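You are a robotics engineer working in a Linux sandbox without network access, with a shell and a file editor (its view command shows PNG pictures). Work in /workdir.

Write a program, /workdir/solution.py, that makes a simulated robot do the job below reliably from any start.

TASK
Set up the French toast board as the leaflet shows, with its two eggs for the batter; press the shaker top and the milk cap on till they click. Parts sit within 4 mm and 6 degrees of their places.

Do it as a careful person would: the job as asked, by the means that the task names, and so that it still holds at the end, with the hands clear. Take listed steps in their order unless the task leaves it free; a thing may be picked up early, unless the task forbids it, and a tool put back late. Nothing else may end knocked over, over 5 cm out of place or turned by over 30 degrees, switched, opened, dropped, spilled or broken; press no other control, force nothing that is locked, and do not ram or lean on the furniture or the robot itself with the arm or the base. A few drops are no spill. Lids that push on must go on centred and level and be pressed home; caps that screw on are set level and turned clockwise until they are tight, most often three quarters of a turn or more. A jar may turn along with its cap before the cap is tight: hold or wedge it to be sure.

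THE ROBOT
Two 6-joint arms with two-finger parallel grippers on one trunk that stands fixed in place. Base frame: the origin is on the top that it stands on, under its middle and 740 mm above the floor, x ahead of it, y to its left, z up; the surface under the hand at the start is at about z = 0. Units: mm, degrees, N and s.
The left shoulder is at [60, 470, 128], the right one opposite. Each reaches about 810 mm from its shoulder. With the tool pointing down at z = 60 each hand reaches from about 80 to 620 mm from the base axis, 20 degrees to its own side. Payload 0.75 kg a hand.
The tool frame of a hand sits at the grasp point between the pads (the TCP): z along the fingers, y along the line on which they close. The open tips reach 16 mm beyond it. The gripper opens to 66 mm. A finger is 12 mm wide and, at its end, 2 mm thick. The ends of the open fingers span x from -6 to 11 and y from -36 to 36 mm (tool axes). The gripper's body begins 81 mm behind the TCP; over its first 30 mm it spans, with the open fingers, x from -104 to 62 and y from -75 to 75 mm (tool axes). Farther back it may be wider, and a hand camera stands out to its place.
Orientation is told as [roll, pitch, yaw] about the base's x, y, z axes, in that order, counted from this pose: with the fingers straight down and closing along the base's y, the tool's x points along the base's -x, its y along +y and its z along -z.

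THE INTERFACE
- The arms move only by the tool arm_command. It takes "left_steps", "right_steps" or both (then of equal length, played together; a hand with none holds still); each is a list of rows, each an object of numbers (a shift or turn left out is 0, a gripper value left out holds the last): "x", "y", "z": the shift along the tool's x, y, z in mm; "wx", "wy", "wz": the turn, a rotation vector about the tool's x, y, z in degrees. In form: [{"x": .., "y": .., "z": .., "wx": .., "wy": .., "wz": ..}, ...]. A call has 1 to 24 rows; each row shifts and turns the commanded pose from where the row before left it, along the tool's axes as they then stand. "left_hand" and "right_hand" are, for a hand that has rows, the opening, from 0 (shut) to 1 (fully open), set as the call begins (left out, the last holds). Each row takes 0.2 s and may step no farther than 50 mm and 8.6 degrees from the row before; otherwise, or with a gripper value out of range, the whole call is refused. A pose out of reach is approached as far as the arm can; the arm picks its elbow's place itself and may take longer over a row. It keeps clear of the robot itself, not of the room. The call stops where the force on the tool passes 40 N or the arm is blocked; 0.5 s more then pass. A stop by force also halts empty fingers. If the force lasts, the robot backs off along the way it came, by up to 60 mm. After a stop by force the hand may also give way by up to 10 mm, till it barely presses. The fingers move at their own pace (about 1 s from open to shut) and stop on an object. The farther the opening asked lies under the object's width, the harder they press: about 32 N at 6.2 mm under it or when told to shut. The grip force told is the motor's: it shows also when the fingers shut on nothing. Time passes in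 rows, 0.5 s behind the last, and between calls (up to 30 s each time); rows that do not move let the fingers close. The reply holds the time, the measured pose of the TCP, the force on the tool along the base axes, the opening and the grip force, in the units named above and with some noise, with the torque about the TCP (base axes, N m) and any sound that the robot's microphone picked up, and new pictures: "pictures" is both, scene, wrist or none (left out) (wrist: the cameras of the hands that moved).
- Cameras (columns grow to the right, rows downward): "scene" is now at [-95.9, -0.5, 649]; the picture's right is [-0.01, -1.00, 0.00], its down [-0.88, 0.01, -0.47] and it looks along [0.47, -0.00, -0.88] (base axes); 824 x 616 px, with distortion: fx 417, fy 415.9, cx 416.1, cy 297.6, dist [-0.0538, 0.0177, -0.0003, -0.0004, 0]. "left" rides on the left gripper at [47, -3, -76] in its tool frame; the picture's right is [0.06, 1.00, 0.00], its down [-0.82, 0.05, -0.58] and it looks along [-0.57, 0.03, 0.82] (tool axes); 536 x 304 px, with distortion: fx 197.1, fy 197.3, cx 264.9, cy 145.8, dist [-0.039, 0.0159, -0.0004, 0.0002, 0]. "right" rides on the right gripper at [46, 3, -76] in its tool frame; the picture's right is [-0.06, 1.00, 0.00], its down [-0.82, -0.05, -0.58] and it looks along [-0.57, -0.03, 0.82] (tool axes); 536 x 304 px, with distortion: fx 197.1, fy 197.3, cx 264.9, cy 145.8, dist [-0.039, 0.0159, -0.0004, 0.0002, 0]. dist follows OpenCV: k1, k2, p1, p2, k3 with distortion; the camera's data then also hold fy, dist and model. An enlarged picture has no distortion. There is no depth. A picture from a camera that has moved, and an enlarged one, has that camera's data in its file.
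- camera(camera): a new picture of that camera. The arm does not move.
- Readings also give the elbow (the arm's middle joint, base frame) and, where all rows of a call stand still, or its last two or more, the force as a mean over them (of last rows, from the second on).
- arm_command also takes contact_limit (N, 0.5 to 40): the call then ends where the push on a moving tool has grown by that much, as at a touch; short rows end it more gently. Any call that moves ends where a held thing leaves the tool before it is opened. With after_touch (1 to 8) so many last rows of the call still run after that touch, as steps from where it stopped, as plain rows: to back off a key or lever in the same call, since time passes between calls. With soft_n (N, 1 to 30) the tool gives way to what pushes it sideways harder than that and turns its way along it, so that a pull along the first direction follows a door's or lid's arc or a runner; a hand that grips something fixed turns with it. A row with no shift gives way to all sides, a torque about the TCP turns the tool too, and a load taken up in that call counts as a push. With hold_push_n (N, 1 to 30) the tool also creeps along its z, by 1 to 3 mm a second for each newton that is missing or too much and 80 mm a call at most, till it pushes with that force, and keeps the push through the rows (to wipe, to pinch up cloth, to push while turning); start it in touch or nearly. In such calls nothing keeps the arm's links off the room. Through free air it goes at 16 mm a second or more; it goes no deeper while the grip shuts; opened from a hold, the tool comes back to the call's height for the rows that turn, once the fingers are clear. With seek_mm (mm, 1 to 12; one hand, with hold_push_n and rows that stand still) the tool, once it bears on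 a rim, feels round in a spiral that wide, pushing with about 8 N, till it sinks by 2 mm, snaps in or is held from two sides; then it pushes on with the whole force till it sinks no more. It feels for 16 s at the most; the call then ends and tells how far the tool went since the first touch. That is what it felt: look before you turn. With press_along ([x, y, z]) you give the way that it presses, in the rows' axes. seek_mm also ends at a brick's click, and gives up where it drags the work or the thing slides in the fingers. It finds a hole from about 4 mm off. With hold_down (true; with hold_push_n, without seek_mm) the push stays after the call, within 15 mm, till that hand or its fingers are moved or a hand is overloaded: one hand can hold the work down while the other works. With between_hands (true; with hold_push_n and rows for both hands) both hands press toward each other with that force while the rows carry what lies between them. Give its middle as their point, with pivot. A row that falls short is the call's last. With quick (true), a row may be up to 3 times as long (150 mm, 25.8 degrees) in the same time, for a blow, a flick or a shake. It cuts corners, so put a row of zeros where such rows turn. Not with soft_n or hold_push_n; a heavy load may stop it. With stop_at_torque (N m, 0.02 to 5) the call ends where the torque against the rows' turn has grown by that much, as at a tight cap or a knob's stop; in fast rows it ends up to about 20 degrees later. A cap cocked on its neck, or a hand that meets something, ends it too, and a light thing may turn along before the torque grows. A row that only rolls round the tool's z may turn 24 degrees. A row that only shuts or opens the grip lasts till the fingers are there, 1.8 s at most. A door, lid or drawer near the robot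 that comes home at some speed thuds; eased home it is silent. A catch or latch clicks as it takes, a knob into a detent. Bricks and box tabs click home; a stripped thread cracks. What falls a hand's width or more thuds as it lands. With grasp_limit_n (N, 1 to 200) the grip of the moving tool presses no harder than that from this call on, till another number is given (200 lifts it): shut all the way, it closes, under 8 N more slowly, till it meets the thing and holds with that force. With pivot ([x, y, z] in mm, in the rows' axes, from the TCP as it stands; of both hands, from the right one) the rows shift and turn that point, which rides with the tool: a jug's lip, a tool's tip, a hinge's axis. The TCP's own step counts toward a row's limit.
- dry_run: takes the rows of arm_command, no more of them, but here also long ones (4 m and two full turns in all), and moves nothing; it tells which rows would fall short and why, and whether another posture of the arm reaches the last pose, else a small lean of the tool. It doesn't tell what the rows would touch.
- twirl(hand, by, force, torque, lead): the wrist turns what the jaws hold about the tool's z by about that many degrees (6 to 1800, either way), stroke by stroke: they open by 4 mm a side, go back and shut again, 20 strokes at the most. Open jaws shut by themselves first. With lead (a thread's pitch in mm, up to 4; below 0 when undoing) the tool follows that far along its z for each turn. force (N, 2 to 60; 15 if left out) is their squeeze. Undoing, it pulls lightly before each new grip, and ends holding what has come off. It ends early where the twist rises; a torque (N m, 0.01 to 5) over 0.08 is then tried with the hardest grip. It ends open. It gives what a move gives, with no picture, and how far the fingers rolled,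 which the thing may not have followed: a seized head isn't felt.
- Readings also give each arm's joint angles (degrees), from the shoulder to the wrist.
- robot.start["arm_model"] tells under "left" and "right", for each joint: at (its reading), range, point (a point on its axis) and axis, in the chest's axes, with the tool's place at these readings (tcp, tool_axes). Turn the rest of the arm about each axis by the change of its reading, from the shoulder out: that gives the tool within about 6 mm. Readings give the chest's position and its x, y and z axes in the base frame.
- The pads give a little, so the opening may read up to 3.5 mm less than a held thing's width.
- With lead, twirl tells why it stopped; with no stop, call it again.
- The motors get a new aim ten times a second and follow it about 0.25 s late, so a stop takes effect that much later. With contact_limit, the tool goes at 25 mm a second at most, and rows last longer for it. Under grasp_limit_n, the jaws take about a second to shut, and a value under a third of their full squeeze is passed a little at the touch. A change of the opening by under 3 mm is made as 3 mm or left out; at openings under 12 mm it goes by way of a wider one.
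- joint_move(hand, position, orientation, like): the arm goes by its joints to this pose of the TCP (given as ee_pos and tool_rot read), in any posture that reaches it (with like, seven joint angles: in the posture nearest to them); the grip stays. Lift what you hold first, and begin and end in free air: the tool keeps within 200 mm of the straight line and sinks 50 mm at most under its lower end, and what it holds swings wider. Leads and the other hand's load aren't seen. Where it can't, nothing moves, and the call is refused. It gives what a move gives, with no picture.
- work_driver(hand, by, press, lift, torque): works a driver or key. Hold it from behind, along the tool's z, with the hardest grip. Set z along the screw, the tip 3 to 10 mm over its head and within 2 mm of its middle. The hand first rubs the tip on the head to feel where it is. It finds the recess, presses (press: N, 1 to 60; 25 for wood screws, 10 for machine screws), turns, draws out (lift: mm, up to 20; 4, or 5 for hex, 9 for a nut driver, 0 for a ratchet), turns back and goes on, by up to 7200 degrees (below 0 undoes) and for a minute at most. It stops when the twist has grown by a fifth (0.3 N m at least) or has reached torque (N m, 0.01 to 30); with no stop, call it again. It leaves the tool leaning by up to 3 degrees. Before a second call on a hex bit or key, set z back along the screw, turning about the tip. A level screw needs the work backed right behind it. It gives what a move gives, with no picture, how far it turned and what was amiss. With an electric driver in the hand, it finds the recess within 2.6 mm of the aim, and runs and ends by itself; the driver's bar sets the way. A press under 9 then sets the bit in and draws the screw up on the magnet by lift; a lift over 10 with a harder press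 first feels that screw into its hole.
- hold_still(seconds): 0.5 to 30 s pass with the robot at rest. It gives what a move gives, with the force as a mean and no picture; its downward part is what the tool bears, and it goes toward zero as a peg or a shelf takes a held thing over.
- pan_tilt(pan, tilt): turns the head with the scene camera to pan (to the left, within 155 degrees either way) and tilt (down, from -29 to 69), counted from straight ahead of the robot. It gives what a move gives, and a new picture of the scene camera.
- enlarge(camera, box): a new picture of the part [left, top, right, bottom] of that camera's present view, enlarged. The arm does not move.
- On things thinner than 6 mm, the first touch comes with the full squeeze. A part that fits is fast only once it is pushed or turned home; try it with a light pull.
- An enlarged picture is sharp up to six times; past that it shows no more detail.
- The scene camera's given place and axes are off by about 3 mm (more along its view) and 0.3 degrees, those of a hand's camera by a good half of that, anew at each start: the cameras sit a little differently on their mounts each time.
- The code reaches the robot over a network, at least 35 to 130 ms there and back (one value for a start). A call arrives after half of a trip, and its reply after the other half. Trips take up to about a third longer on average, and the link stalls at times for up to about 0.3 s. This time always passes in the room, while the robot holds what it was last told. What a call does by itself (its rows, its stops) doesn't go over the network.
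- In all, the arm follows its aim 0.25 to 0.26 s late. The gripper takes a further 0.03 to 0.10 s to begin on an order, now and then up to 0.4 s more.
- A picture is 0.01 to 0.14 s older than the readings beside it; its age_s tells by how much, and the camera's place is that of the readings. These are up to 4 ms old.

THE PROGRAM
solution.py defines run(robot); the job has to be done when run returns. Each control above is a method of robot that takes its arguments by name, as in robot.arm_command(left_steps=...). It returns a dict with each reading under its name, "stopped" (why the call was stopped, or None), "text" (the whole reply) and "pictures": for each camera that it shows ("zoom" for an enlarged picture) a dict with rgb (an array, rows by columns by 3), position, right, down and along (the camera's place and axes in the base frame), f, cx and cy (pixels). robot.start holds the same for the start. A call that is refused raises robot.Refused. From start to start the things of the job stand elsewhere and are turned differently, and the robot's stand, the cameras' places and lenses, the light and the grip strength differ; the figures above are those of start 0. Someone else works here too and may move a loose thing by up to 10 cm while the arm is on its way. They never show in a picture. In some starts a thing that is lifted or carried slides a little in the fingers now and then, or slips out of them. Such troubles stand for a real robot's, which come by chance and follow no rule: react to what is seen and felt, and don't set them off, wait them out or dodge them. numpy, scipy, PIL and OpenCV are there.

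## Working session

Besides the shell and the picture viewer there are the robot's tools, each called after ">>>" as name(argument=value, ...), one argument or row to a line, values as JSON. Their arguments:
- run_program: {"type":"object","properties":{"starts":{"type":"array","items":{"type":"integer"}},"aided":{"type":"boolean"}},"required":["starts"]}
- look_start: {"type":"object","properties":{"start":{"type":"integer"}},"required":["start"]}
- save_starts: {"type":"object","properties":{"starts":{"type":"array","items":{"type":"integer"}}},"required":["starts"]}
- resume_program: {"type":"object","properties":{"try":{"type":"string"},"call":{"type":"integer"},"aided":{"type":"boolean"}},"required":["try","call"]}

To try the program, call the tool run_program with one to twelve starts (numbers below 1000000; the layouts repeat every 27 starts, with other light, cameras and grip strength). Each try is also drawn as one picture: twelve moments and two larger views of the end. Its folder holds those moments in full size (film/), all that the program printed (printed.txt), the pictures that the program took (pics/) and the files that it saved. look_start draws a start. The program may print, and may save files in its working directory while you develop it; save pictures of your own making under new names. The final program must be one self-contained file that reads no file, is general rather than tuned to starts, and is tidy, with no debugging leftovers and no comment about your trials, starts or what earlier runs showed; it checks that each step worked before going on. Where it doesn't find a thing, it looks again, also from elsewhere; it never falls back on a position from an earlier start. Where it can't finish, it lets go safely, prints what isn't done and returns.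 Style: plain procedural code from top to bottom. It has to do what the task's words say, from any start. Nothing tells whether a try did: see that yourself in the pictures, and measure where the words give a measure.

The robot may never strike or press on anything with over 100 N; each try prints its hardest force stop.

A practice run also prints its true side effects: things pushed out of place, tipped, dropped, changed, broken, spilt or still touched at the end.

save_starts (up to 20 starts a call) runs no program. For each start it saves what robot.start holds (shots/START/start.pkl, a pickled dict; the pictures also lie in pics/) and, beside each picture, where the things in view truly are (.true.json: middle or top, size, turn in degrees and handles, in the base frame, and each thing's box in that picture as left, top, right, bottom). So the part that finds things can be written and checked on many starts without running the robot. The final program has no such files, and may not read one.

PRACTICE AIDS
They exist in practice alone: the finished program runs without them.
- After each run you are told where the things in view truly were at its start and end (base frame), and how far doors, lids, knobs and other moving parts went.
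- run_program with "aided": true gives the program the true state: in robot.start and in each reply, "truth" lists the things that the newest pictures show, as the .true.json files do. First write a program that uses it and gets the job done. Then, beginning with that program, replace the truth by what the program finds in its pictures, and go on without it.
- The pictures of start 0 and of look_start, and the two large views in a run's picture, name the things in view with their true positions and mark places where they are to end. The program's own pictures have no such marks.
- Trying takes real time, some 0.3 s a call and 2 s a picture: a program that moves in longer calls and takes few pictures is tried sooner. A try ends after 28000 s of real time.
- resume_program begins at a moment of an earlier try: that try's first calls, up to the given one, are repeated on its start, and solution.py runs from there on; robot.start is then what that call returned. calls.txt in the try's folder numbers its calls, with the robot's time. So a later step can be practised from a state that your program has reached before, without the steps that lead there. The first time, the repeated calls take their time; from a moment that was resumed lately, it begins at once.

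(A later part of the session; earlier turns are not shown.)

>>> run_program(
  starts=[112,128,139,142,151,111,114,117,122,125],
  aided=true,
)

```text
start 112: the program ran to its end; ended at 1050 s after 842 calls; force stops 0; side effects: none; picture: runs/030_start112/film.png
truly, at the start (base frame, mm): station board middle [292.0, 91.0, 36.0], turned -9.0 degrees; dipping tub middle [456.0, 439.0, 42.0], turned -98.0 degrees; dipping tub middle [503.0, -273.0, 42.0], turned -96.0 degrees; white egg middle [350.0, 500.0, 32.0], turned -98.0 degrees; white egg middle [337.0, 411.0, 32.0], turned -98.0 degrees; small milk bottle middle [392.0, -194.0, 59.0], turned -96.0 degrees; square cinnamon shaker middle [385.0, -268.0, 44.0], turned -96.0 degrees; vanilla bottle middle [378.0, -335.0, 49.0], turned -96.0 degrees; beating fork middle [266.0, 467.0, 18.0], turned 172.0 degrees; milk bottle cap middle [142.0, -165.0, 6.0], turned -35.0 degrees; shaker top middle [113.0, -253.0, 8.0], turned -142.0 degrees; milk and spice tray middle [415.0, -265.0, 6.0], turned -96.0 degrees; french toast board leaflet middle [630.0, 90.0, 133.0], turned -90.0 degrees; egg tray middle [369.0, 452.0, 8.0], turned -98.0 degrees
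truly, at the end (base frame, mm): station board middle [292.0, 91.0, 36.0], turned -9.0 degrees; dipping tub middle [206.0, 149.0, 54.0], turned 173.0 degrees; dipping tub middle [394.0, 122.0, 54.0], turned 171.0 degrees; white egg middle [119.0, 50.0, 44.0], turned -152.0 degrees; white egg middle [183.0, 40.0, 44.0], turned -162.0 degrees; small milk bottle middle [261.0, 27.0, 71.0], turned -9.0 degrees; square cinnamon shaker middle [335.0, 16.0, 56.0], turned -99.0 degrees; vanilla bottle middle [398.0, 6.0, 61.0], turned -7.0 degrees; beating fork middle [451.0, -2.0, 118.0], turned 171.0 degrees; milk bottle cap middle [261.0, 27.0, 123.0], turned -57.0 degrees; shaker top middle [335.0, 16.0, 91.0], turned -176.0 degrees; egg tray middle [369.0, 452.0, 8.0], turned -98.0 degrees; milk and spice tray middle [415.0, -265.0, 6.0], turned -96.0 degrees
The board is set up.

start 128: the program ran to its end; ended at 1170 s after 1006 calls; force stops 0; side effects: none; picture: runs/030_start128/film.png
truly, at the start (base frame, mm): station board middle [310.0, -93.0, 36.0], turned 0.0 degrees; dipping tub middle [473.0, 302.0, 42.0], turned -89.0 degrees; dipping tub middle [494.0, -431.0, 42.0], turned -98.0 degrees; white egg middle [360.0, 346.0, 32.0], turned -89.0 degrees; white egg middle [361.0, 256.0, 32.0], turned -89.0 degrees; small milk bottle middle [386.0, -347.0, 59.0], turned -98.0 degrees; square cinnamon shaker middle [376.0, -421.0, 44.0], turned -98.0 degrees; vanilla bottle middle [367.0, -488.0, 49.0], turned -98.0 degrees; beating fork middle [281.0, 300.0, 18.0], turned -179.0 degrees; milk bottle cap middle [173.0, -332.0, 6.0], turned 2.0 degrees; shaker top middle [79.0, -336.0, 8.0], turned 46.0 degrees; milk and spice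 tray middle [406.0, -419.0, 6.0], turned -98.0 degrees; french toast board leaflet middle [630.0, -60.0, 133.0], turned -90.0 degrees; egg tray middle [385.0, 301.0, 8.0], turned -89.0 degrees
truly, at the end (base frame, mm): station board middle [310.0, -93.0, 36.0], turned 0.0 degrees; dipping tub middle [406.0, -49.0, 54.0], turned -179.0 degrees; dipping tub middle [215.0, -48.0, 54.0], turned 1.0 degrees; white egg middle [145.0, -162.0, 44.0], turned -119.0 degrees; white egg middle [210.0, -161.0, 44.0], turned -105.0 degrees; small milk bottle middle [288.0, -160.0, 71.0], turned 0.0 degrees; square cinnamon shaker middle [364.0, -161.0, 56.0], turned -90.0 degrees; vanilla bottle middle [428.0, -161.0, 61.0], turned 1.0 degrees; beating fork middle [279.0, 299.0, 18.0], turned -178.0 degrees; milk bottle cap middle [288.0, -160.0, 123.0], turned 10.0 degrees; shaker top middle [364.0, -161.0, 91.0], turned -42.0 degrees; yellow napkin middle [136.0, 699.0, 24.0], its own corners [[103.0, 729.0, 1.0], [124.0, 581.0, 5.0], [165.0, 725.0, 59.0], [144.0, 823.0, -11.0]], 22% lying open; milk and spice tray middle [406.0, -419.0, 6.0], turned -98.0 degrees; egg tray middle [384.0, 299.0, 8.0], turned -89.0 degrees
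Setback: the cap is not where it was
Setback: the fingers haven't closed on the fork alone
Setback: the fingers haven't closed on the fork alone
Setback: the fingers haven't closed on the fork alone
Setback: the fingers haven't closed on the fork alone
Setback: the fingers haven't closed on the fork alone
Setback: the fingers haven't closed on the fork alone
Setback: the fork doesn't go in
Setback: the fingers haven't closed on the fork alone
Setback: the fingers haven't closed on the fork alone
Setback: the fingers haven't closed on the fork alone
Setback: the fork doesn't go in
Setback: the fingers haven't closed on the fork alone
Not done: fork

start 139: the program ran to its end; ended at 931 s after 789 calls; force stops 0; side effects: none; picture: runs/030_start139/film.png
truly, at the start (base frame, mm): station board middle [292.0, 91.0, 36.0], turned -9.0 degrees; dipping tub middle [456.0, 439.0, 42.0], turned -98.0 degrees; dipping tub middle [503.0, -273.0, 42.0], turned -96.0 degrees; white egg middle [350.0, 500.0, 32.0], turned -98.0 degrees; white egg middle [337.0, 411.0, 32.0], turned -98.0 degrees; small milk bottle middle [392.0, -194.0, 59.0], turned -96.0 degrees; square cinnamon shaker middle [385.0, -268.0, 44.0], turned -96.0 degrees; vanilla bottle middle [378.0, -335.0, 49.0], turned -96.0 degrees; beating fork middle [266.0, 467.0, 18.0], turned 172.0 degrees; milk bottle cap middle [142.0, -165.0, 6.0], turned -35.0 degrees; shaker top middle [113.0, -253.0, 8.0], turned -142.0 degrees; egg tray middle [369.0, 452.0, 8.0], turned -98.0 degrees; french toast board leaflet middle [630.0, 90.0, 133.0], turned -90.0 degrees; milk and spice tray middle [415.0, -265.0, 6.0], turned -96.0 degrees
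truly, at the end (base frame, mm): station board middle [293.0, 91.0, 36.0], turned -9.0 degrees; dipping tub middle [206.0, 150.0, 54.0], turned 172.0 degrees; dipping tub middle [393.0, 122.0, 54.0], turned -8.0 degrees; white egg middle [120.0, 49.0, 44.0], turned 137.0 degrees; white egg middle [184.0, 38.0, 44.0], turned -137.0 degrees; small milk bottle middle [261.0, 27.0, 71.0], turned -9.0 degrees; square cinnamon shaker middle [335.0, 17.0, 56.0], turned -99.0 degrees; vanilla bottle middle [399.0, 7.0, 61.0], turned -10.0 degrees; beating fork middle [452.0, -1.0, 118.0], turned 171.0 degrees; milk bottle cap middle [261.0, 27.0, 123.0], turned -58.0 degrees; shaker top middle [335.0, 17.0, 91.0], turned 179.0 degrees; egg tray middle [369.0, 452.0, 8.0], turned -98.0 degrees; milk and spice tray middle [415.0, -265.0, 6.0], turned -96.0 degrees
The board is set up.

start 142: the program ran to its end; ended at 805 s after 735 calls; force stops 0; side effects: none; picture: runs/030_start142/film.png
truly, at the start (base frame, mm): station board middle [282.0, 6.0, 36.0], turned -4.0 degrees; dipping tub middle [471.0, 355.0, 42.0], turned -87.0 degrees; dipping tub middle [459.0, -376.0, 42.0], turned -92.0 degrees; white egg middle [355.0, 394.0, 32.0], turned -87.0 degrees; white egg middle [360.0, 304.0, 32.0], turned -87.0 degrees; small milk bottle middle [343.0, -305.0, 59.0], turned -92.0 degrees; square cinnamon shaker middle [341.0, -379.0, 44.0], turned -92.0 degrees; vanilla bottle middle [339.0, -447.0, 49.0], turned -92.0 degrees; beating fork middle [279.0, 344.0, 18.0], turned -177.0 degrees; milk bottle cap middle [268.0, -346.0, 10.0], turned 164.0 degrees; shaker top middle [157.0, -293.0, 8.0], turned -158.0 degrees; egg tray middle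 [383.0, 350.0, 8.0], turned -87.0 degrees; french toast board leaflet middle [628.0, -2.0, 133.0], turned -88.0 degrees; milk and spice tray middle [371.0, -373.0, 6.0], turned -92.0 degrees
truly, at the end (base frame, mm): station board middle [282.0, 6.0, 36.0], turned -4.0 degrees; dipping tub middle [380.0, 44.0, 54.0], turned 177.0 degrees; dipping tub middle [189.0, 57.0, 54.0], turned -2.0 degrees; white egg middle [114.0, -52.0, 44.0], turned 179.0 degrees; white egg middle [177.0, -56.0, 44.0], turned -152.0 degrees; small milk bottle middle [255.0, -61.0, 71.0], turned -3.0 degrees; square cinnamon shaker middle [332.0, -65.0, 56.0], turned -3.0 degrees; vanilla bottle middle [396.0, -69.0, 61.0], turned -2.0 degrees; beating fork middle [449.0, -73.0, 118.0], turned 176.0 degrees; milk bottle cap middle [255.0, -61.0, 123.0], turned 174.0 degrees; shaker top middle [332.0, -65.0, 91.0], turned -131.0 degrees; yellow napkin middle [136.0, 749.0, 24.0], its own corners [[103.0, 779.0, 1.0], [124.0, 631.0, 5.0], [165.0, 775.0, 59.0], [144.0, 873.0, -11.0]], 22% lying open; milk and spice tray middle [371.0, -373.0, 6.0], turned -92.0 degrees; egg tray middle [384.0, 350.0, 8.0], turned -87.0 degrees
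The board is set up.

start 151: the program ran to its end; ended at 853 s after 751 calls; force stops 0; side effects: none; picture: runs/030_start151/film.png
truly, at the start (base frame, mm): station board middle [284.0, 84.0, 36.0], turned -15.0 degrees; dipping tub middle [441.0, 453.0, 42.0], turned -99.0 degrees; dipping tub middle [453.0, -245.0, 42.0], turned -90.0 degrees; white egg middle [336.0, 515.0, 32.0], turned -99.0 degrees; white egg middle [322.0, 426.0, 32.0], turned -99.0 degrees; small milk bottle middle [335.0, -177.0, 59.0], turned -90.0 degrees; square cinnamon shaker middle [335.0, -251.0, 44.0], turned -90.0 degrees; vanilla bottle middle [335.0, -319.0, 49.0], turned -90.0 degrees; beating fork middle [251.0, 482.0, 18.0], turned 171.0 degrees; milk bottle cap middle [110.0, -278.0, 6.0], turned -152.0 degrees; shaker top middle [240.0, -171.0, 12.0], turned -165.0 degrees; milk and spice tray middle [365.0, -245.0, 6.0], turned -90.0 degrees; egg tray middle [354.0, 466.0, 8.0], turned -99.0 degrees; french toast board leaflet middle [636.0, 106.0, 133.0], turned -90.0 degrees
truly, at the end (base frame, mm): station board middle [284.0, 84.0, 36.0], turned -15.0 degrees; dipping tub middle [203.0, 152.0, 54.0], turned 164.0 degrees; dipping tub middle [387.0, 103.0, 54.0], turned -15.0 degrees; white egg middle [107.0, 63.0, 44.0], turned 170.0 degrees; white egg middle [169.0, 46.0, 44.0], turned -161.0 degrees; small milk bottle middle [244.0, 25.0, 71.0], turned -15.0 degrees; square cinnamon shaker middle [318.0, 5.0, 56.0], turned -105.0 degrees; vanilla bottle middle [380.0, -13.0, 61.0], turned -16.0 degrees; beating fork middle [432.0, -26.0, 118.0], turned 165.0 degrees; milk bottle cap middle [244.0, 25.0, 123.0], turned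 167.0 degrees; shaker top middle [318.0, 5.0, 91.0], turned -163.0 degrees; egg tray middle [354.0, 466.0, 8.0], turned -99.0 degrees; milk and spice tray middle [365.0, -245.0, 6.0], turned -90.0 degrees
Setback: the fork doesn't go in
The board is set up.

start 111: the program ran to its end; ended at 760 s after 657 calls; force stops 0; side effects: none; picture: runs/030_start111/film.png
truly, at the start (base frame, mm): station board middle [321.0, -10.0, 36.0], turned -91.0 degrees; dipping tub middle [474.0, 370.0, 42.0], turned -90.0 degrees; dipping tub middle [515.0, -424.0, 42.0], turned -111.0 degrees; white egg middle [361.0, 415.0, 32.0], turned -90.0 degrees; white egg middle [361.0, 325.0, 32.0], turned -90.0 degrees; small milk bottle middle [429.0, -319.0, 59.0], turned -111.0 degrees; square cinnamon shaker middle [403.0, -388.0, 44.0], turned -111.0 degrees; vanilla bottle middle [379.0, -452.0, 49.0], turned -111.0 degrees; beating fork middle [282.0, 370.0, 18.0], turned 180.0 degrees; milk bottle cap middle [173.0, -302.0, 6.0], turned 72.0 degrees; shaker top middle [90.0, -289.0, 8.0], turned 42.0 degrees; french toast board leaflet middle [630.0, 5.0, 133.0], turned -92.0 degrees; milk and spice tray middle [433.0, -393.0, 6.0], turned -111.0 degrees; egg tray middle [386.0, 370.0, 8.0], turned -90.0 degrees
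truly, at the end (base frame, mm): station board middle [321.0, -10.0, 36.0], turned -91.0 degrees; dipping tub middle [368.0, 83.0, 54.0], turned -93.0 degrees; dipping tub middle [365.0, -105.0, 54.0], turned -90.0 degrees; white egg middle [256.0, 91.0, 44.0], turned -137.0 degrees; white egg middle [257.0, 155.0, 44.0], turned -121.0 degrees; small milk bottle middle [253.0, 13.0, 71.0], turned -92.0 degrees; square cinnamon shaker middle [252.0, -63.0, 56.0], turned -91.0 degrees; vanilla bottle middle [251.0, -126.0, 61.0], turned -91.0 degrees; beating fork middle [250.0, -182.0, 118.0], turned -91.0 degrees; milk bottle cap middle [253.0, 13.0, 123.0], turned 115.0 degrees; shaker top middle [252.0, -63.0, 91.0], turned -6.0 degrees; yellow napkin middle [136.0, 749.0, 24.0], its own corners [[103.0, 779.0, 1.0], [124.0, 631.0, 5.0], [165.0, 775.0, 59.0], [144.0, 873.0, -11.0]], 22% lying open; milk and spice tray middle [433.0, -393.0, 6.0], turned -111.0 degrees; egg tray middle [386.0, 370.0, 8.0], turned -90.0 degrees
The board is set up.

start 114: the program ran to its end; ended at 809 s after 696 calls; force stops 0; side effects: none; picture: runs/030_start114/film.png
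truly, at the start (base frame, mm): station board middle [330.0, 51.0, 36.0], turned -89.0 degrees; dipping tub middle [443.0, 397.0, 42.0], turned -99.0 degrees; dipping tub middle [476.0, -327.0, 42.0], turned -85.0 degrees; white egg middle [338.0, 459.0, 32.0], turned -99.0 degrees; white egg middle [324.0, 370.0, 32.0], turned -99.0 degrees; small milk bottle middle [353.0, -270.0, 59.0], turned -85.0 degrees; square cinnamon shaker middle [359.0, -344.0, 44.0], turned -85.0 degrees; vanilla bottle middle [366.0, -412.0, 49.0], turned -85.0 degrees; beating fork middle [253.0, 426.0, 18.0], turned 171.0 degrees; milk bottle cap middle [85.0, -249.0, 6.0], turned 171.0 degrees; shaker top middle [163.0, -247.0, 8.0], turned -28.0 degrees; milk and spice tray middle [389.0, -335.0, 6.0], turned -85.0 degrees; french toast board leaflet middle [631.0, 35.0, 133.0], turned -91.0 degrees; egg tray middle [356.0, 410.0, 8.0], turned -99.0 degrees
truly, at the end (base frame, mm): station board middle [330.0, 51.0, 36.0], turned -89.0 degrees; dipping tub middle [374.0, 146.0, 54.0], turned -90.0 degrees; dipping tub middle [378.0, -43.0, 54.0], turned -89.0 degrees; white egg middle [261.0, 149.0, 44.0], turned -155.0 degrees; white egg middle [260.0, 214.0, 44.0], turned -126.0 degrees; small milk bottle middle [263.0, 72.0, 71.0], turned -90.0 degrees; square cinnamon shaker middle [264.0, -4.0, 56.0], turned 1.0 degrees; vanilla bottle middle [265.0, -68.0, 61.0], turned -89.0 degrees; beating fork middle [267.0, -123.0, 118.0], turned -88.0 degrees; milk bottle cap middle [263.0, 72.0, 123.0], turned 82.0 degrees; shaker top middle [264.0, -4.0, 91.0], turned -41.0 degrees; egg tray middle [356.0, 410.0, 8.0], turned -99.0 degrees; milk and spice tray middle [389.0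, -335.0, 6.0], turned -85.0 degrees
Setback: the tub is not where it was
The board is set up.

start 117: the program ran to its end; ended at 780 s after 666 calls; force stops 0; side effects: none; picture: runs/030_start117/film.png
truly, at the start (base frame, mm): station board middle [342.0, -10.0, 36.0], turned -94.0 degrees; dipping tub middle [466.0, 332.0, 42.0], turned -95.0 degrees; dipping tub middle [447.0, -345.0, 42.0], turned -90.0 degrees; white egg middle [358.0, 387.0, 32.0], turned -95.0 degrees; white egg middle [350.0, 298.0, 32.0], turned -95.0 degrees; small milk bottle middle [329.0, -276.0, 59.0], turned -90.0 degrees; square cinnamon shaker middle [329.0, -350.0, 44.0], turned -90.0 degrees; vanilla bottle middle [328.0, -418.0, 49.0], turned -90.0 degrees; beating fork middle [275.0, 349.0, 18.0], turned 175.0 degrees; milk bottle cap middle [76.0, -302.0, 6.0], turned 109.0 degrees; shaker top middle [253.0, -262.0, 12.0], turned -129.0 degrees; milk and spice tray middle [359.0, -345.0, 6.0], turned -90.0 degrees; french toast board leaflet middle [637.0, -6.0, 133.0], turned -89.0 degrees; egg tray middle [379.0, 340.0, 8.0], turned -95.0 degrees
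truly, at the end (base frame, mm): station board middle [342.0, -10.0, 36.0], turned -94.0 degrees; dipping tub middle [395.0, 81.0, 54.0], turned -96.0 degrees; dipping tub middle [381.0, -107.0, 54.0], turned -94.0 degrees; white egg middle [283.0, 94.0, 44.0], turned -129.0 degrees; white egg middle [288.0, 159.0, 44.0], turned -114.0 degrees; small milk bottle middle [276.0, 17.0, 71.0], turned -95.0 degrees; square cinnamon shaker middle [271.0, -59.0, 56.0], turned -94.0 degrees; vanilla bottle middle [266.0, -122.0, 61.0], turned -95.0 degrees; beating fork middle [262.0, -177.0, 118.0], turned -94.0 degrees; milk bottle cap middle [276.0, 17.0, 123.0], turned 12.0 degrees; shaker top middle [271.0, -59.0, 91.0], turned -85.0 degrees; yellow napkin middle [136.0, 749.0, 24.0], its own corners [[103.0, 779.0, 1.0], [124.0, 631.0, 5.0], [165.0, 775.0, 59.0], [144.0, 873.0, -11.0]], 22% lying open; milk and spice tray middle [359.0, -345.0, 6.0], turned -90.0 degrees; egg tray middle [379.0, 340.0, 8.0], turned -95.0 degrees
The board is set up.

start 122: the program ran to its end; ended at 884 s after 807 calls; force stops 1, the hardest at 40 N; side effects: none; picture: runs/030_start122/film.png
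truly, at the start (base frame, mm): station board middle [369.0, -15.0, 36.0], turned -92.0 degrees; dipping tub middle [454.0, 367.0, 42.0], turned -83.0 degrees; dipping tub middle [467.0, -361.0, 42.0], turned -87.0 degrees; white egg middle [336.0, 398.0, 32.0], turned -83.0 degrees; white egg middle [347.0, 309.0, 32.0], turned -83.0 degrees; small milk bottle middle [345.0, -300.0, 59.0], turned -87.0 degrees; square cinnamon shaker middle [350.0, -374.0, 44.0], turned -87.0 degrees; vanilla bottle middle [354.0, -442.0, 49.0], turned -87.0 degrees; beating fork middle [263.0, 344.0, 18.0], turned -173.0 degrees; milk bottle cap middle [87.0, -289.0, 6.0], turned -92.0 degrees; shaker top middle [284.0, -397.0, 12.0], turned 80.0 degrees; milk and spice tray middle [379.0, -366.0, 6.0], turned -87.0 degrees; french toast board leaflet middle [633.0, -22.0, 133.0], turned -90.0 degrees; egg tray middle [366.0, 357.0, 8.0], turned -83.0 degrees
truly, at the end (base frame, mm): station board middle [369.0, -15.0, 36.0], turned -92.0 degrees; dipping tub middle [418.0, 78.0, 54.0], turned -93.0 degrees; dipping tub middle [411.0, -110.0, 54.0], turned -92.0 degrees; white egg middle [305.0, 87.0, 44.0], turned -115.0 degrees; white egg middle [307.0, 152.0, 44.0], turned -100.0 degrees; small milk bottle middle [303.0, 9.0, 71.0], turned -91.0 degrees; square cinnamon shaker middle [299.0, -66.0, 56.0], turned -2.0 degrees; vanilla bottle middle [297.0, -131.0, 61.0], turned -92.0 degrees; beating fork middle [294.0, -185.0, 118.0], turned -92.0 degrees; milk bottle cap middle [303.0, 9.0, 123.0], turned 176.0 degrees; shaker top middle [299.0, -66.0, 91.0], turned 96.0 degrees; yellow napkin middle [136.0, 749.0, 24.0], its own corners [[103.0, 779.0, 1.0], [124.0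, 631.0, 5.0], [165.0, 775.0, 59.0], [144.0, 873.0, -11.0]], 22% lying open; milk and spice tray middle [379.0, -366.0, 6.0], turned -87.0 degrees; egg tray middle [366.0, 357.0, 8.0], turned -83.0 degrees
Setback: the tub is not where it was
Setback: the right arm was stopped: stopped in row 1 (right hand): the force on the tool passed its limit at 40 N (the readings are from after the stop); the commanded pose is now the measured one
The board is set up.

start 125: the program ran to its end; ended at 763 s after 665 calls; force stops 0; side effects: none; picture: runs/030_start125/film.png
truly, at the start (base frame, mm): station board middle [341.0, -6.0, 36.0], turned -93.0 degrees; dipping tub middle [479.0, 340.0, 42.0], turned -91.0 degrees; dipping tub middle [453.0, -345.0, 42.0], turned -90.0 degrees; white egg middle [367.0, 386.0, 32.0], turned -91.0 degrees; white egg middle [366.0, 296.0, 32.0], turned -91.0 degrees; small milk bottle middle [335.0, -277.0, 59.0], turned -90.0 degrees; square cinnamon shaker middle [335.0, -351.0, 44.0], turned -90.0 degrees; vanilla bottle middle [335.0, -419.0, 49.0], turned -90.0 degrees; beating fork middle [288.0, 342.0, 18.0], turned 179.0 degrees; milk bottle cap middle [170.0, -282.0, 6.0], turned -85.0 degrees; shaker top middle [258.0, -307.0, 12.0], turned 26.0 degrees; milk and spice tray middle [365.0, -345.0, 6.0], turned -90.0 degrees; egg tray middle [391.0, 341.0, 8.0], turned -91.0 degrees; french toast board leaflet middle [630.0, -10.0, 133.0], turned -90.0 degrees
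truly, at the end (base frame, mm): station board middle [341.0, -6.0, 36.0], turned -93.0 degrees; dipping tub middle [391.0, 87.0, 54.0], turned -94.0 degrees; dipping tub middle [382.0, -102.0, 54.0], turned -94.0 degrees; white egg middle [278.0, 98.0, 44.0], turned -138.0 degrees; white egg middle [281.0, 162.0, 44.0], turned -112.0 degrees; small milk bottle middle [275.0, 20.0, 71.0], turned -94.0 degrees; square cinnamon shaker middle [272.0, -57.0, 56.0], turned -93.0 degrees; vanilla bottle middle [268.0, -121.0, 61.0], turned -91.0 degrees; beating fork middle [264.0, -175.0, 118.0], turned -93.0 degrees; milk bottle cap middle [275.0, 20.0, 123.0], turned -102.0 degrees; shaker top middle [272.0, -57.0, 91.0], turned 26.0 degrees; yellow napkin middle [136.0, 749.0, 24.0], its own corners [[103.0, 779.0, 1.0], [124.0, 631.0, 5.0], [165.0, 775.0, 59.0], [144.0, 873.0, -11.0]], 22% lying open; milk and spice tray middle [365.0, -345.0, 6.0], turned -90.0 degrees; egg tray middle [392.0, 341.0, 8.0], turned -91.0 degrees
The board is set up.
```

```bash
cd /workdir/dev; f() { sed 's/  */ /g; s/\[ /[/g' | cut -c1-165; }; grep -B22 -m1 "fork doesn't" ../runs/030_start128/debug.txt | f; echo; grep -B30 -m1 "fork doesn't" ../runs/030_start151/debug.txt | f;  echo; grep -B8 -A3 -m1 "STOPPED" ../runs/030_start122/debug.txt | f; grep "fingers (0, 200)" ../runs/030_start128/debug.txt | tail -12 | awk '{printf $6" "}'
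```

```text
[768] fit check_hold fork 2 share 0.58/0.48 n 365 d [-0.4 0.7 1.8 0.4 0.4 -0.1] [484.4 -152.9 85. ] yaw 100.6 tilt 0.5 | e-t [3.1 5.8 3. ] yaw -80.0 tilt 1 z 82.0
[768] fit check_hold fork 1 share 0.76/0.69 n 119 d [-0.5 0.2 -0.3 -0.1 -0. -0.2] [487.1 -158. 83.1] yaw 105.0 tilt 0.3 | e-t [5.9 0.4 1.1] yaw -80.0 tilt 1 z 82.0
[769] go 2 part-goal [-0.2 0.4 53.1 0.1 -0. -0. ] F [4.3 -4.6 -0.7] gap 13.3
[770] go 2 part-goal [1.1 0.5 51.7 -0.1 -0.1 0.2] F [4.7 -7.1 -0.4] gap 13.3
[771] go 2 part-goal [-1.8 -0.4 51. -0.1 0.3 -0.1] F [3. -5.6 -0.6] gap 13.3
[772] go 2 part-goal [1.5 0.6 51.7 -0.1 -0.2 0. ] F [-3.3 3.2 -1.9] gap 13.3
[773] go 1 part-goal [1.8 -0.2 56. -0.3 -0.2 0. ] F [-5. 7.3 -1.5] gap 13.3
[773] LOWER 51.7
[774] go 2 part-goal [1.8 -0.7 59. -0.3 -0.2 0. ] F [0.3 -0.1 0.3] gap 13.3
[775] go 2 part-goal [-0.7 0.8 49.6 0.5 0. 0.1] F [7. -8.4 0. ] gap 13.3
[776] go 2 part-goal [-0.5 0.3 52.7 -0. 0.3 -0.1] F [1.9 -2.5 -2.4] gap 13.3
[778] cal left share 0.93 n 63 d [0. 0. 0.1 0. -0. -0. ] off [-0.5 -0.2 -0.4 1. -1.1 -1. ]
[779] fit check_hold fork 2 share 0.54/0.51 n 365 d [-2. 4.3 -0.2 -0.8 -0.6 -4.1] [485.4 -152.9 83.5] yaw 101.2 tilt 0.8 | e-t [3. 5.3 1.5] yaw -79.0 tilt 1 z 82.0
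[779] fit check_hold fork 2 share 0.57/0.52 n 365 d [-2.5 5.1 1.6 -0.3 0.1 -4.2] [484.4 -151.7 85.3] yaw 101.1 tilt 0.5 | e-t [3. 5.8 3.3] yaw -79.0 tilt 1 z 82.0
[779] fit check_hold fork 2 share 0.54/0.53 n 365 d [-0. 0. -0.1 -0.1 -0.3 -0. ] [484.6 -151.7 85.3] yaw 101.0 tilt 0.4 | e-t [2.8 5.9 3.3] yaw -79.0 tilt 1 z 82.0
[779] fit check_hold fork 1 share 0.81/0.79 n 121 d [0.1 0.2 -0.2 0. 0.2 -0. ] [486.9 -156.4 83.5] yaw 105.2 tilt 0.5 | e-t [5.7 0.6 1.5] yaw -79.0 tilt 1 z 82.0
[780] go 2 part-goal [-1.2 0.7 50.9 0.1 0.1 0. ] F [5.7 -7.7 0.6] gap 13.3
[781] go 2 part-goal [-1. 1. 48.3 -0.1 -0.1 0. ] F [6.8 -8.1 -0.7] gap 13.3
[782] go 2 part-goal [-0.5 0. 56.3 -0.6 0.1 0.1] F [-4.9 5. -1.3] gap 13.3
[783] go 2 part-goal [0.7 0.5 58.7 -0.3 -0.2 0.2] F [-3.3 4.6 -1. ] gap 13.3
[784] go 1 part-goal [-1. 0.5 60.7 -0.1 0.1 0. ] F [-4.6 7. -1.5] gap 13.3
[784] LOWER 58.7
[784] PRINT Setback: the fork doesn't go in

[609] go 2 part-goal [-0.8 0.3 47.8 0. 0.1 0.1] F [7.2 -6.1 0.2] gap 13.4
[610] go 2 part-goal [0.3 -0.2 52. -0.4 -0.5 -0.3] F [-0.3 0.7 -0.4] gap 13.4
[611] go 1 part-goal [0.5 -0.7 55.7 -0.2 -0.2 -0.1] F [-6.5 4.1 -1.8] gap 13.4
[611] LOWER 52.0
[612] go 2 part-goal [0.4 -0.6 56. -0.1 -0.1 0. ] F [3.8 -2.9 -1.5] gap 13.4
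[613] go 2 part-goal [-0.1 -0.2 54.7 -0.1 -0. -0.1] F [8.1 -6.9 1. ] gap 13.4
[615] cal left share 0.80 n 293 d [0.1 -0. -0.1 0. -0. -0. ] off [-1. -0.2 -0.2 2.4 -0.7 1.6]
[616] fit check_hold fork 2 share 0.73/0.79 n 439 d [0.3 0.1 0.2 0. -0. 0.1] [431.9 -17.8 85. ] yaw 60.0 tilt 0.1 | e-t [-1.2 8.2 0.9] yaw -120.0 tilt 1 z 84.0
[617] go 2 part-goal [0.2 0.1 54.8 -0.1 -0.2 -0.1] F [-2.3 2.7 -2.8] gap 13.4
[618] go 2 part-goal [1.1 -0.4 50.2 0. -0. 0.4] F [6.4 -5.7 -0.3] gap 13.4
[619] go 2 part-goal [-0.2 0.5 50.4 0.1 0.1 0. ] F [3.4 -2.2 0. ] gap 13.4
[620] go 2 part-goal [-1. 0.4 44.1 -0.1 0. -0. ] F [7.6 -6.3 -0.1] gap 13.4
[621] go 2 part-goal [0.2 -0.4 45.6 -0.3 -0.4 -0.1] F [2.2 -2.9 -0.4] gap 13.4
[622] go 2 part-goal [0.3 -0.5 45.4 -0.2 -0.4 0.1] F [-0.5 1. -0.9] gap 13.4
[623] go 2 part-goal [-2. -0.6 45.9 -0.1 -0.2 -0.6] F [-5.1 3.5 -1.2] gap 13.4
[624] go 2 part-goal [-1. -0.9 45.7 -0.1 -0.1 -0.2] F [1.9 -2.5 0.2] gap 13.4
[625] go 1 part-goal [-0.2 -1.4 42.8 -0.1 0. 0.3] F [2.6 -3.9 0.5] gap 13.4
[625] LOWER 45.7
[626] go 3 part-goal [-1.6 -0.8 52.2 -0.1 -0. -0.2] F [-5. 4.9 -1.7] gap 13.4
[628] cal left share 0.80 n 304 d [0.1 -0.1 0. -0. -0. 0. ] off [-1. -0.2 -0.2 2.4 -0.7 1.6]
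[629] fit check_hold fork 2 share 0.76/0.80 n 439 d [-0.1 -0.1 -0.1 0. 0.2 -0. ] [429.9 -18.5 82.4] yaw 59.7 tilt 0.2 | e-t [-0.8 7.6 0.4] yaw -121.0 tilt 1 z 81.0
[630] go 2 part-goal [0.2 0.6 52.1 0.1 0.1 -0. ] F [2.1 -2.2 -1.1] gap 13.4
[631] go 2 part-goal [0.6 0.5 49.7 0.2 0.2 0.5] F [8.8 -5.8 -0.1] gap 13.4
[632] go 2 part-goal [-0.1 0.3 47.6 -0. -0.1 -0.1] F [2. -0.9 -1.5] gap 13.4
[633] go 2 part-goal [0.1 -0.2 46.8 0. -0. -0. ] F [0.5 -0.4 -1.3] gap 13.4
[634] go 2 part-goal [0.5 -0.4 48. -0.2 -0.3 -0. ] F [5.5 -4.6 0.5] gap 13.4
[635] go 2 part-goal [1. -0.6 47.2 -0.2 -0.3 0.1] F [4.7 -4. 0.3] gap 13.4
[636] go 2 part-goal [-0.2 -0.2 46.1 -0.1 -0.1 -0.1] F [-0.8 0.8 -0.5] gap 13.4
[637] go 1 part-goal [2. -2. 55.5 -0.6 -0.6 0.1] F [4.9 -4.6 0.5] gap 13.4
[637] LOWER 46.1
[637] PRINT Setback: the fork doesn't go in

[535] go 1 miss [-2.8 -0.5 0.1 0.2 0.9 -0.2] z 117.5 F [3.8 2.2 15.2]
[536] go 1 miss [-1. -0.1 -0.3 -0. 0.7 -0.3] z 117.2 F [-0.3 -3.6 20.8]
[537] go 1 miss [-1.3 -0.4 0.1 0.2 0.6 -0.4] z 117.3 F [4.5 4.2 20.6]
[538] go 1 miss [-1.2 -0.3 -0.1 0.3 0.6 -0.3] z 117.2 F [1.1 -3.7 25.4]
[539] go 1 miss [-1.3 -0.2 0. 0.3 0.6 -0.3] z 117.2 F [1.3 -4.4 29.2]
[540] go 1 miss [-1.3 -0.1 -0.1 0.3 0.6 -0.3] z 117.1 F [0.7 -4.8 32.6]
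[541] go 1 miss [-1.4 -0.1 0. 0.3 0.6 -0.3] z 117.1 F [0.9 -3.5 31.5]
[542] go 1 miss [-1.4 -0. -0.1 0.3 0.6 -0.3] z 117.0 F [2.4 -4.6 36.6]
[543] STOPPED stopped in row 1 (right hand): the force on the tool passed its limit at 40 N (the readings are from after the stop); the commanded pose is now the mea
[543] PRINT Setback: the right arm was stopped: stopped in row 1 (right hand): the force on the tool passed its limit at 40 N (the readings are from after the stop);
[544] go 6 miss [12.2 -0.6 50.3 6.1 -5.2 0.1] z 215.7 F [-0.5 0.3 -1.9]
[545] go 6 miss [2.7 2.6 2.6 0.2 -0.4 0.1] z 188.0 F [-1.5 -3.3 -0.9]
16.9 16.6 20.9 21.2 21.2 20.2 13.3 20.2 20.9 20.2 13.3 20.2 
```

```bash
cd /workdir/dev; wc -l src/*.py; cat build.sh; ls; ls ../runs | tail -15
```

```text
  100 src/1_geometry.py
   93 src/2_shapes.py
  178 src/3_vision.py
  120 src/4_kinds.py
  163 src/5_arms.py
  272 src/6_look.py
  266 src/7_plan.py
  379 src/8_act.py
 1571 total
#!/bin/bash
cd /workdir/dev
if [ "$1" = final ]; then cat src/[1-9]_*.py > ../solution.py; else cat src/[1-9]_*.py harness.py $2 > ../solution.py; fi
python -c "import ast;ast.parse(open('/workdir/solution.py').read())"
__pycache__
a.jpg
a.png
addtray.py
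b.png
base.py
build.sh
bundle.pkl
bundle.py
bundle0.pkl
cols.py
diag.py
drop.txt
e.py
ed.py
errmodel.py
final.py
fitboard.py
fric.pkl
fric.py
grip0.py
harness.py
jointlog.py
jumps.py
models.py
moved.py
p0.txt
p1.txt
part.sh
parts0.py
parts1.py
plot.py
probe_dry.py
rect.py
replay.py
restore.py
resume.txt
resume_extra.txt
scat.py
sheet.py
sheet0.png
sheet1.png
sheet2.png
show_b.py
src
src_v1
src_v2
src_v3
sum.sh
t.py
testfall.py
testfind.py
testfork.py
testplan.py
testsurvey.py
vis.py
wrist.pkl
wristfit.py
x_drop.py
x_servo.py
029_start116
029_start120
029_start123
029_start124
029_start126
030_start111
030_start112
030_start114
030_start117
030_start122
030_start125
030_start128
030_start139
030_start142
030_start151
```

```bash
cd /workdir/dev; cat src/7_*.py
```

```text
# Keeping clear. The room is a map of heights, and hands come and go from above.

CELL, CORNER, MAP_SIZE = 2.5, np.array([-400, -900]), np.array([520, 720])
MARGINS = (2.5, 7.5, 15)
MAST = shape(blocks=[lathe((62, 0), (62, 35)), lathe((50, 35), (50, 105)),
                     np.vstack([ring(34, 100, (-8, 0)), ring(34, 650, (-130, 0))])])
# The arms stay out of the room behind the board, where the leaflet leans, and beside the right arm
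BEHIND = shape(blocks=[np.vstack([box((0, 350), (-270, 270), (0,)), box((160, 350), (-270, 270), (280,))])])
BESIDE = shape(blocks=[box((-390, 880), (-890, -597), (0, 900))])


def cells(points):
    return np.clip(np.round((points[..., :2] - CORNER) / CELL).astype(int), 0, MAP_SIZE - 1)


def height_at(heights, points):
    return heights[tuple(np.moveaxis(cells(points), -1, 0))]


def relief(bodies):
    heights = np.zeros(MAP_SIZE, np.float32)
    for form, frame in bodies:
        for line in form.lines:
            points = apply(frame, line)
            np.maximum.at(heights, tuple(cells(points).T), points[:, 2])
        for solid in form.solids:
            corners = cells(apply(frame, solid.points))
            window = tuple(slice(low, high + 1) for low, high in zip(corners.min(0), corners.max(0)))
            spots = np.moveaxis(np.mgrid[window], 0, -1) * CELL + CORNER
            planes = solid.planes @ inverse(frame)
            upward = planes[:, 2] > 0
            levels = -(spots @ planes[:, :2].T + planes[:, 3]) / np.where(upward, planes[:, 2] + 1e-6, planes[:, 2] - 1e-6)
            top, bottom = levels[..., upward].min(-1), levels[..., ~upward].max(-1)
            heights[window] = np.maximum(heights[window], np.where(top > bottom, top, 0))
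    return heights


def widened(heights):
    sizes = [2 * round(margin / CELL) + 1 for margin in MARGINS]
    return [cv2.dilate(heights, cv2.getStructuringElement(cv2.MORPH_ELLIPSE, (size, size))) for size in sizes]


def with_bodies(maps, bodies):
    return np.maximum(maps, widened(relief(bodies)))


def obstacles(job, but=None):
    """Height maps of all but this thing, widened by each of the margins."""
    corners = np.zeros((1, 3)) if job.board.pose is None else apply(job.board.pose, BOARD.lines[0])
    behind = pose([max(corners[:, 0].max() + 20, 490), corners[:, 1].mean(), 0])
    fixed = [(MAST, np.eye(4)), (BESIDE, np.eye(4)), (BEHIND, behind)]
    unseen = [(part.kind.form, seat_pose(part)) for part in job.parts
              if part.tried and part.pose is None and part is not but and part.base.pose is not None]
    return widened(relief(known_bodies(job, but) + fixed + unseen + [arm_bodies(arm)[0] for arm in job.arms]))


def wire(solids, spacing):
    """Points spread over the edges of these convex sets of points."""
    points = []
    for corners in solids:
        for a, b, _ in corners[ConvexHull(corners).simplices][:, [[0, 1, 2], [1, 2, 0], [2, 0, 1]]].reshape(-1, 3, 3):
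            points.append(np.linspace(a, b, int(np.linalg.norm(b - a) / spacing * 2) + 2))
    points = np.vstack(points)
    return points[np.unique(points // spacing, axis=0, return_index=True)[1]]


BODY_WIRE = wire(GRIPPER_BODY, 10)
LINK_WIRES = [wire([solid.points for solid in link.solids], 25) for link in (UPPER_ARM, FOREARM)]


def hand_wire(*gaps):
    """Points on the fingers at these openings."""
    solids = [finger for gap in gaps for finger in fingers(gap)]
    return np.vstack([*solids, wire(solids, 4)])


def within_limits(joints, slack=0):
    return ((joints > LIMITS[:, 0] - slack) & (joints < LIMITS[:, 1] + slack)).all()


def room_at(arm, joints, cloud, maps, above):
    """By how many of the margins the arm keeps clear, with the cloud this far above things."""
    if not within_limits(joints):
        return 0
    upper, fore, _ = links(arm, joints + arm.errors[:6])
    tool = true_tool(arm, joints, arm.errors)
    points = np.vstack([apply(tool, cloud) - [0, 0, above], apply(tool, BODY_WIRE) - [0, 0, above + 5],
                        apply(upper, LINK_WIRES[0]), apply(fore, LINK_WIRES[1])])
    at = tuple(cells(points).T)
    return sum((heights[at] < points[:, 2]).all() for heights in maps)


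def strain(arm, tool, cloud, maps):
    """How awkward it is to come straight down to this tool pose; infinite if it can't be done."""
    joints = joints_for(arm, tool)
    room = room_at(arm, joints, cloud, maps, 0.5)
    if not room or joints[2] < 32 or not room_at(arm, joints_for(arm, raised(tool, 60)), cloud, maps, 0.5):
        return np.inf
    spare = np.minimum(joints - LIMITS[:, 0], LIMITS[:, 1] - joints)
    return (tilt(-tool[:3, 2]) / 40) ** 2 + (3, 1, 0)[room - 1] + np.exp(-spare / 15).sum() * 2


def can_swing(arm, tool, cloud, maps, above):
    """Whether the way by the joints between this pose and the park is clear, at first by so much."""
    first, last = joints_for(arm, tool), joints_for(arm, arm.park)
    return all(room_at(arm, first + share * (last - first), cloud, maps, min(above + 300 * share, 25)) >= 2
               for share in np.linspace(0, 1, 30) ** 1.5)


def way_in(arm, tool, cloud, maps):
    """A pose above this one to which the arm can swing from its park, or None."""
    tools = (raised(tool, height) for height in range(50, 220, 20))
    return next((tool for tool in tools if can_swing(arm, tool, cloud, maps, 25)), None)


def way_out(arm, tool, cloud, maps, bodies):
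    """The poses by which the open hand leaves these bodies, so that it can swing to its park, or None."""
    crowded = with_bodies(maps, bodies)
    for back, above in product((raised(tool @ pose([0, 0, -40]), 8), raised(tool, 30)), (25, 5)):
        if all(room_at(arm, joints_for(arm, step), cloud, maps, 0) for step in between(tool, back, (0.3, 0.6, 1))):
            for height in range(20, 200, 20):
                if can_swing(arm, raised(back, height), cloud, crowded, above):
                    return [back, raised(back, height)]
    return None


def level_ways(arm, start, end, may_tumble):
    """Lines of poses from start to end: straight, bowed to either side, and by the joints."""
    shares = np.linspace(0, 1, 36)
    line, side = between(start, end, shares), unit(np.cross([0, 0, 1], (end - start)[:3, 3]))
    ways = [line]
    for bow, phases in product((40, -40, 90, -90, 160, -160), (shares, shares ** 2, (1 - shares) ** 2)):
        ways.append([pose(side * bow * np.sin(np.pi * phase)) @ tool for phase, tool in zip(phases, line)])
    if may_tumble:
        path = np.linspace(*(joints_for(arm, raised(tool, 40)) for tool in (start, end)), len(shares))
        ways.append([raised(true_tool(arm, joints, arm.errors), -40) for joints in path])
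    return ways


def lifted(way, cloud, maps):
    """The line of poses, raised no more than it takes for the hand and its load to pass over things."""
    points = np.array([apply(tool, np.vstack([cloud, BODY_WIRE])) for tool in way])
    marks = milestones(way)
    near, wide = ((height_at(heights, points) + 16 - points[..., 2]).max(1) for heights in maps[1:])
    needs = np.maximum(np.where(np.minimum(marks, marks[-1] - marks) < 25, near, wide), 20)
    lifts = (needs - 0.8 * np.maximum(np.abs(marks - marks[:, None]) - 15, 0)).max(1)
    return [raised(tool, lift) for tool, lift in zip(way, lifts)]


def way_across(arm, start, end, cloud, maps, may_tumble):
    """A clear path for the loaded tool from above the start to above the end, or None. It keeps low."""
    def exposure(way):
        frames = [start, *way, end]
        return np.diff(milestones(frames)) @ [(apply(tool, cloud)[:, 2].min() + 20) ** 2 for tool in frames[1:]]

    for way in sorted((lifted(way, cloud, maps) for way in level_ways(arm, start, end, may_tumble)), key=exposure):
        joints = np.array([joints_for(arm, tool) for tool in way])
        if np.abs(np.diff(joints, axis=0)).max() < 25 and all(room_at(arm, angles, cloud, maps, 10) >= 2 for angles in joints):
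            return [way[0], *paced(way)]
    return None


def misturn(sort, angle):
    """By how much a thing that is turned by this angle differs in its turn from one that isn't."""
    return min(angle % sort.period, -angle % sort.period) if sort.period else 0


def move_options(job, thing, origin, seat, grips, cloud, maps):
    """The arms, grips and turns at the seat that can be had, the easiest and best turned first."""
    sort, options = thing.kind, []
    worst = max(misturn(sort, heading(inverse(seat) @ origin)) - 10, 0) if in_place(origin, seat) else 90
    yaws = [yaw for yaw in range(0, 360, 15 if sort.spins else sort.period) if misturn(sort, yaw) <= worst]
    for arm in job.arms:
        strains = {}
        for grip in grips:
            start = origin @ grip
            first = strain(arm, start, cloud, maps) + 4 * sum(span(start, tool) < 100 for tool in thing.failures)
            for yaw in yaws if first < np.inf else ():
                end = seat @ yawed(yaw) @ grip
                key = (end.round(1) + 0).tobytes()
                if key not in strains:
                    strains[key] = strain(arm, end, cloud, maps)
                wrong = misturn(sort, yaw)
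                swept = np.abs(joints_for(arm, end) - joints_for(arm, start))[3:].max()
                options.append((first + strains[key] + swept / 100 + 8 * (wrong > 0) + wrong / 5, arm, grip, yaw))
    return [option[1:] for option in sorted(options, key=lambda option: option[0]) if option[0] < np.inf]


def tipped(job, seat, shift, depth, lean):
    """A square foot over this seat, leaning on one corner, which is so far shifted and sunk into the hole."""
    way = job.board.pose[:3, :3] @ [1, -1, 0]
    twist = [*(shift * way[:2]), BOARD_TOP - HOLE_FLOOR - depth, *(lean * unit(np.cross([0, 0, 1], way)))]
    return motion(np.array(twist), seat[:3, 3] + 20.8 * way) @ seat


def in_place(frame, seat):
    """Whether a thing with this pose sits on this seat, however it is turned about its own axis."""
    offset = inverse(seat) @ frame
    return np.linalg.norm(offset[:2, 3]) < 3.7 and abs(offset[2, 3]) < 4 and tilt(offset[:3, 2]) < 6


def plan_move(job, thing, origin, seat, final=True):
    """The arm, grip and ways that bring the thing from this pose to this seat, or None."""
    form, maps = thing.kind.form, obstacles(job, thing)
    crowded = with_bodies(maps, [(form, origin)])
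    load = wire([solid.points for solid in form.solids] + [form.points], 8)
    tips = final and thing.name == "shaker"
    for (width, grips), spare in product(holds_for(thing.kind, origin), (22, 11)):
        gap = min(max(width, 10) + spare, 66)
        cloud, comes, tries = hand_wire(gap, (gap + width) / 2, width), {}, 0
        for arm, grip, yaw in move_options(job, thing, origin, seat, grips, cloud, maps):
            start, goal, key = origin @ grip, seat @ yawed(yaw), (arm.name, id(grip))
            if key not in comes:
                comes[key] = way_in(arm, start, cloud, crowded) if in_reach(job, arm, start) else None
            if comes[key] is None or tips and strain(arm, tipped(job, goal, 0, 3, 12) @ grip, cloud, maps) == np.inf:
                continue
            if in_place(origin, seat):
                across = paced([raised(start, 2), raised(goal @ grip, 2)])
                across *= all(room_at(arm, joints_for(arm, tool), cloud, maps, 0) for tool in across)
            else:
                loaded = np.vstack([hand_wire(width), apply(inverse(grip), load)])
                across = way_across(arm, start, goal @ grip, loaded, maps, tilt(origin[:3, 2]) > 45)
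            if across and way_out(arm, goal @ grip, cloud, maps, [(form, goal)]) and in_reach(job, arm, goal @ grip):
                return Record(arm=arm, grip=grip, width=width, gap=gap, origin=origin, goal=goal, come=comes[key],
                              across=across, tips=tips, entry=thing.entry if final else 8)
            tries += 1
            if tries == 60:
                break
    return None


def relay_spots(job, thing, seat):
    """Poses at which the thing can be left for a new grip: an egg askew in its hole, others on the table."""
    sort, heights = thing.kind, obstacles(job, thing)[-1]
    if sort.form is EGG:
        return tumbled(sort, seat, (30, 60, 90, 120), 45)
    best = []
    for lean in (sort.rests[0][0], *(sort.falls[-1:] if tilt(thing.pose[:3, 2]) > 45 else ())):
        spots = [pose(spot) @ resting(sort, lean, yaw) for spot in box(range(140, 470, 40), range(-200, 201, 40), (0,))
                 for yaw in (range(0, 360, 45) if lean else (heading(seat),))]
        spots = [spot for spot in spots if not height_at(heights, apply(spot, sort.form.points)).any()]
        best += sorted(spots, key=lambda spot: np.linalg.norm(apply(spot, sort.mark) - [250, 0, 0]))[:40]
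    return best


def plan_relay(job, thing, seat):
    """A move to a spot from where the thing can be brought to this seat, or None."""
    for spot in relay_spots(job, thing, seat):
        plan = plan_move(job, thing, thing.pose, spot, False)
        if plan and plan_move(job, thing, plan.goal, seat):
            return plan
    return None


def plan_press(job, lid):
    """The arm and the pose in the lid's frame at which its shut fingers bear on the lid, or None."""
    maps, cloud = obstacles(job, lid), hand_wire(0)
    options = [(strain(arm, lid.pose @ grip, cloud, maps), arm, grip)
               for arm in job.arms for grip in round_grips(lid.kind.form.points[:, 2].max(), 0)]
    for cost, arm, grip in sorted(options, key=lambda option: option[0]):
        come = way_in(arm, lid.pose @ grip, cloud, maps) if cost < np.inf else None
        if come is not None and in_reach(job, arm, lid.pose @ grip):
            return Record(arm=arm, grip=grip, come=come)
    return None
```

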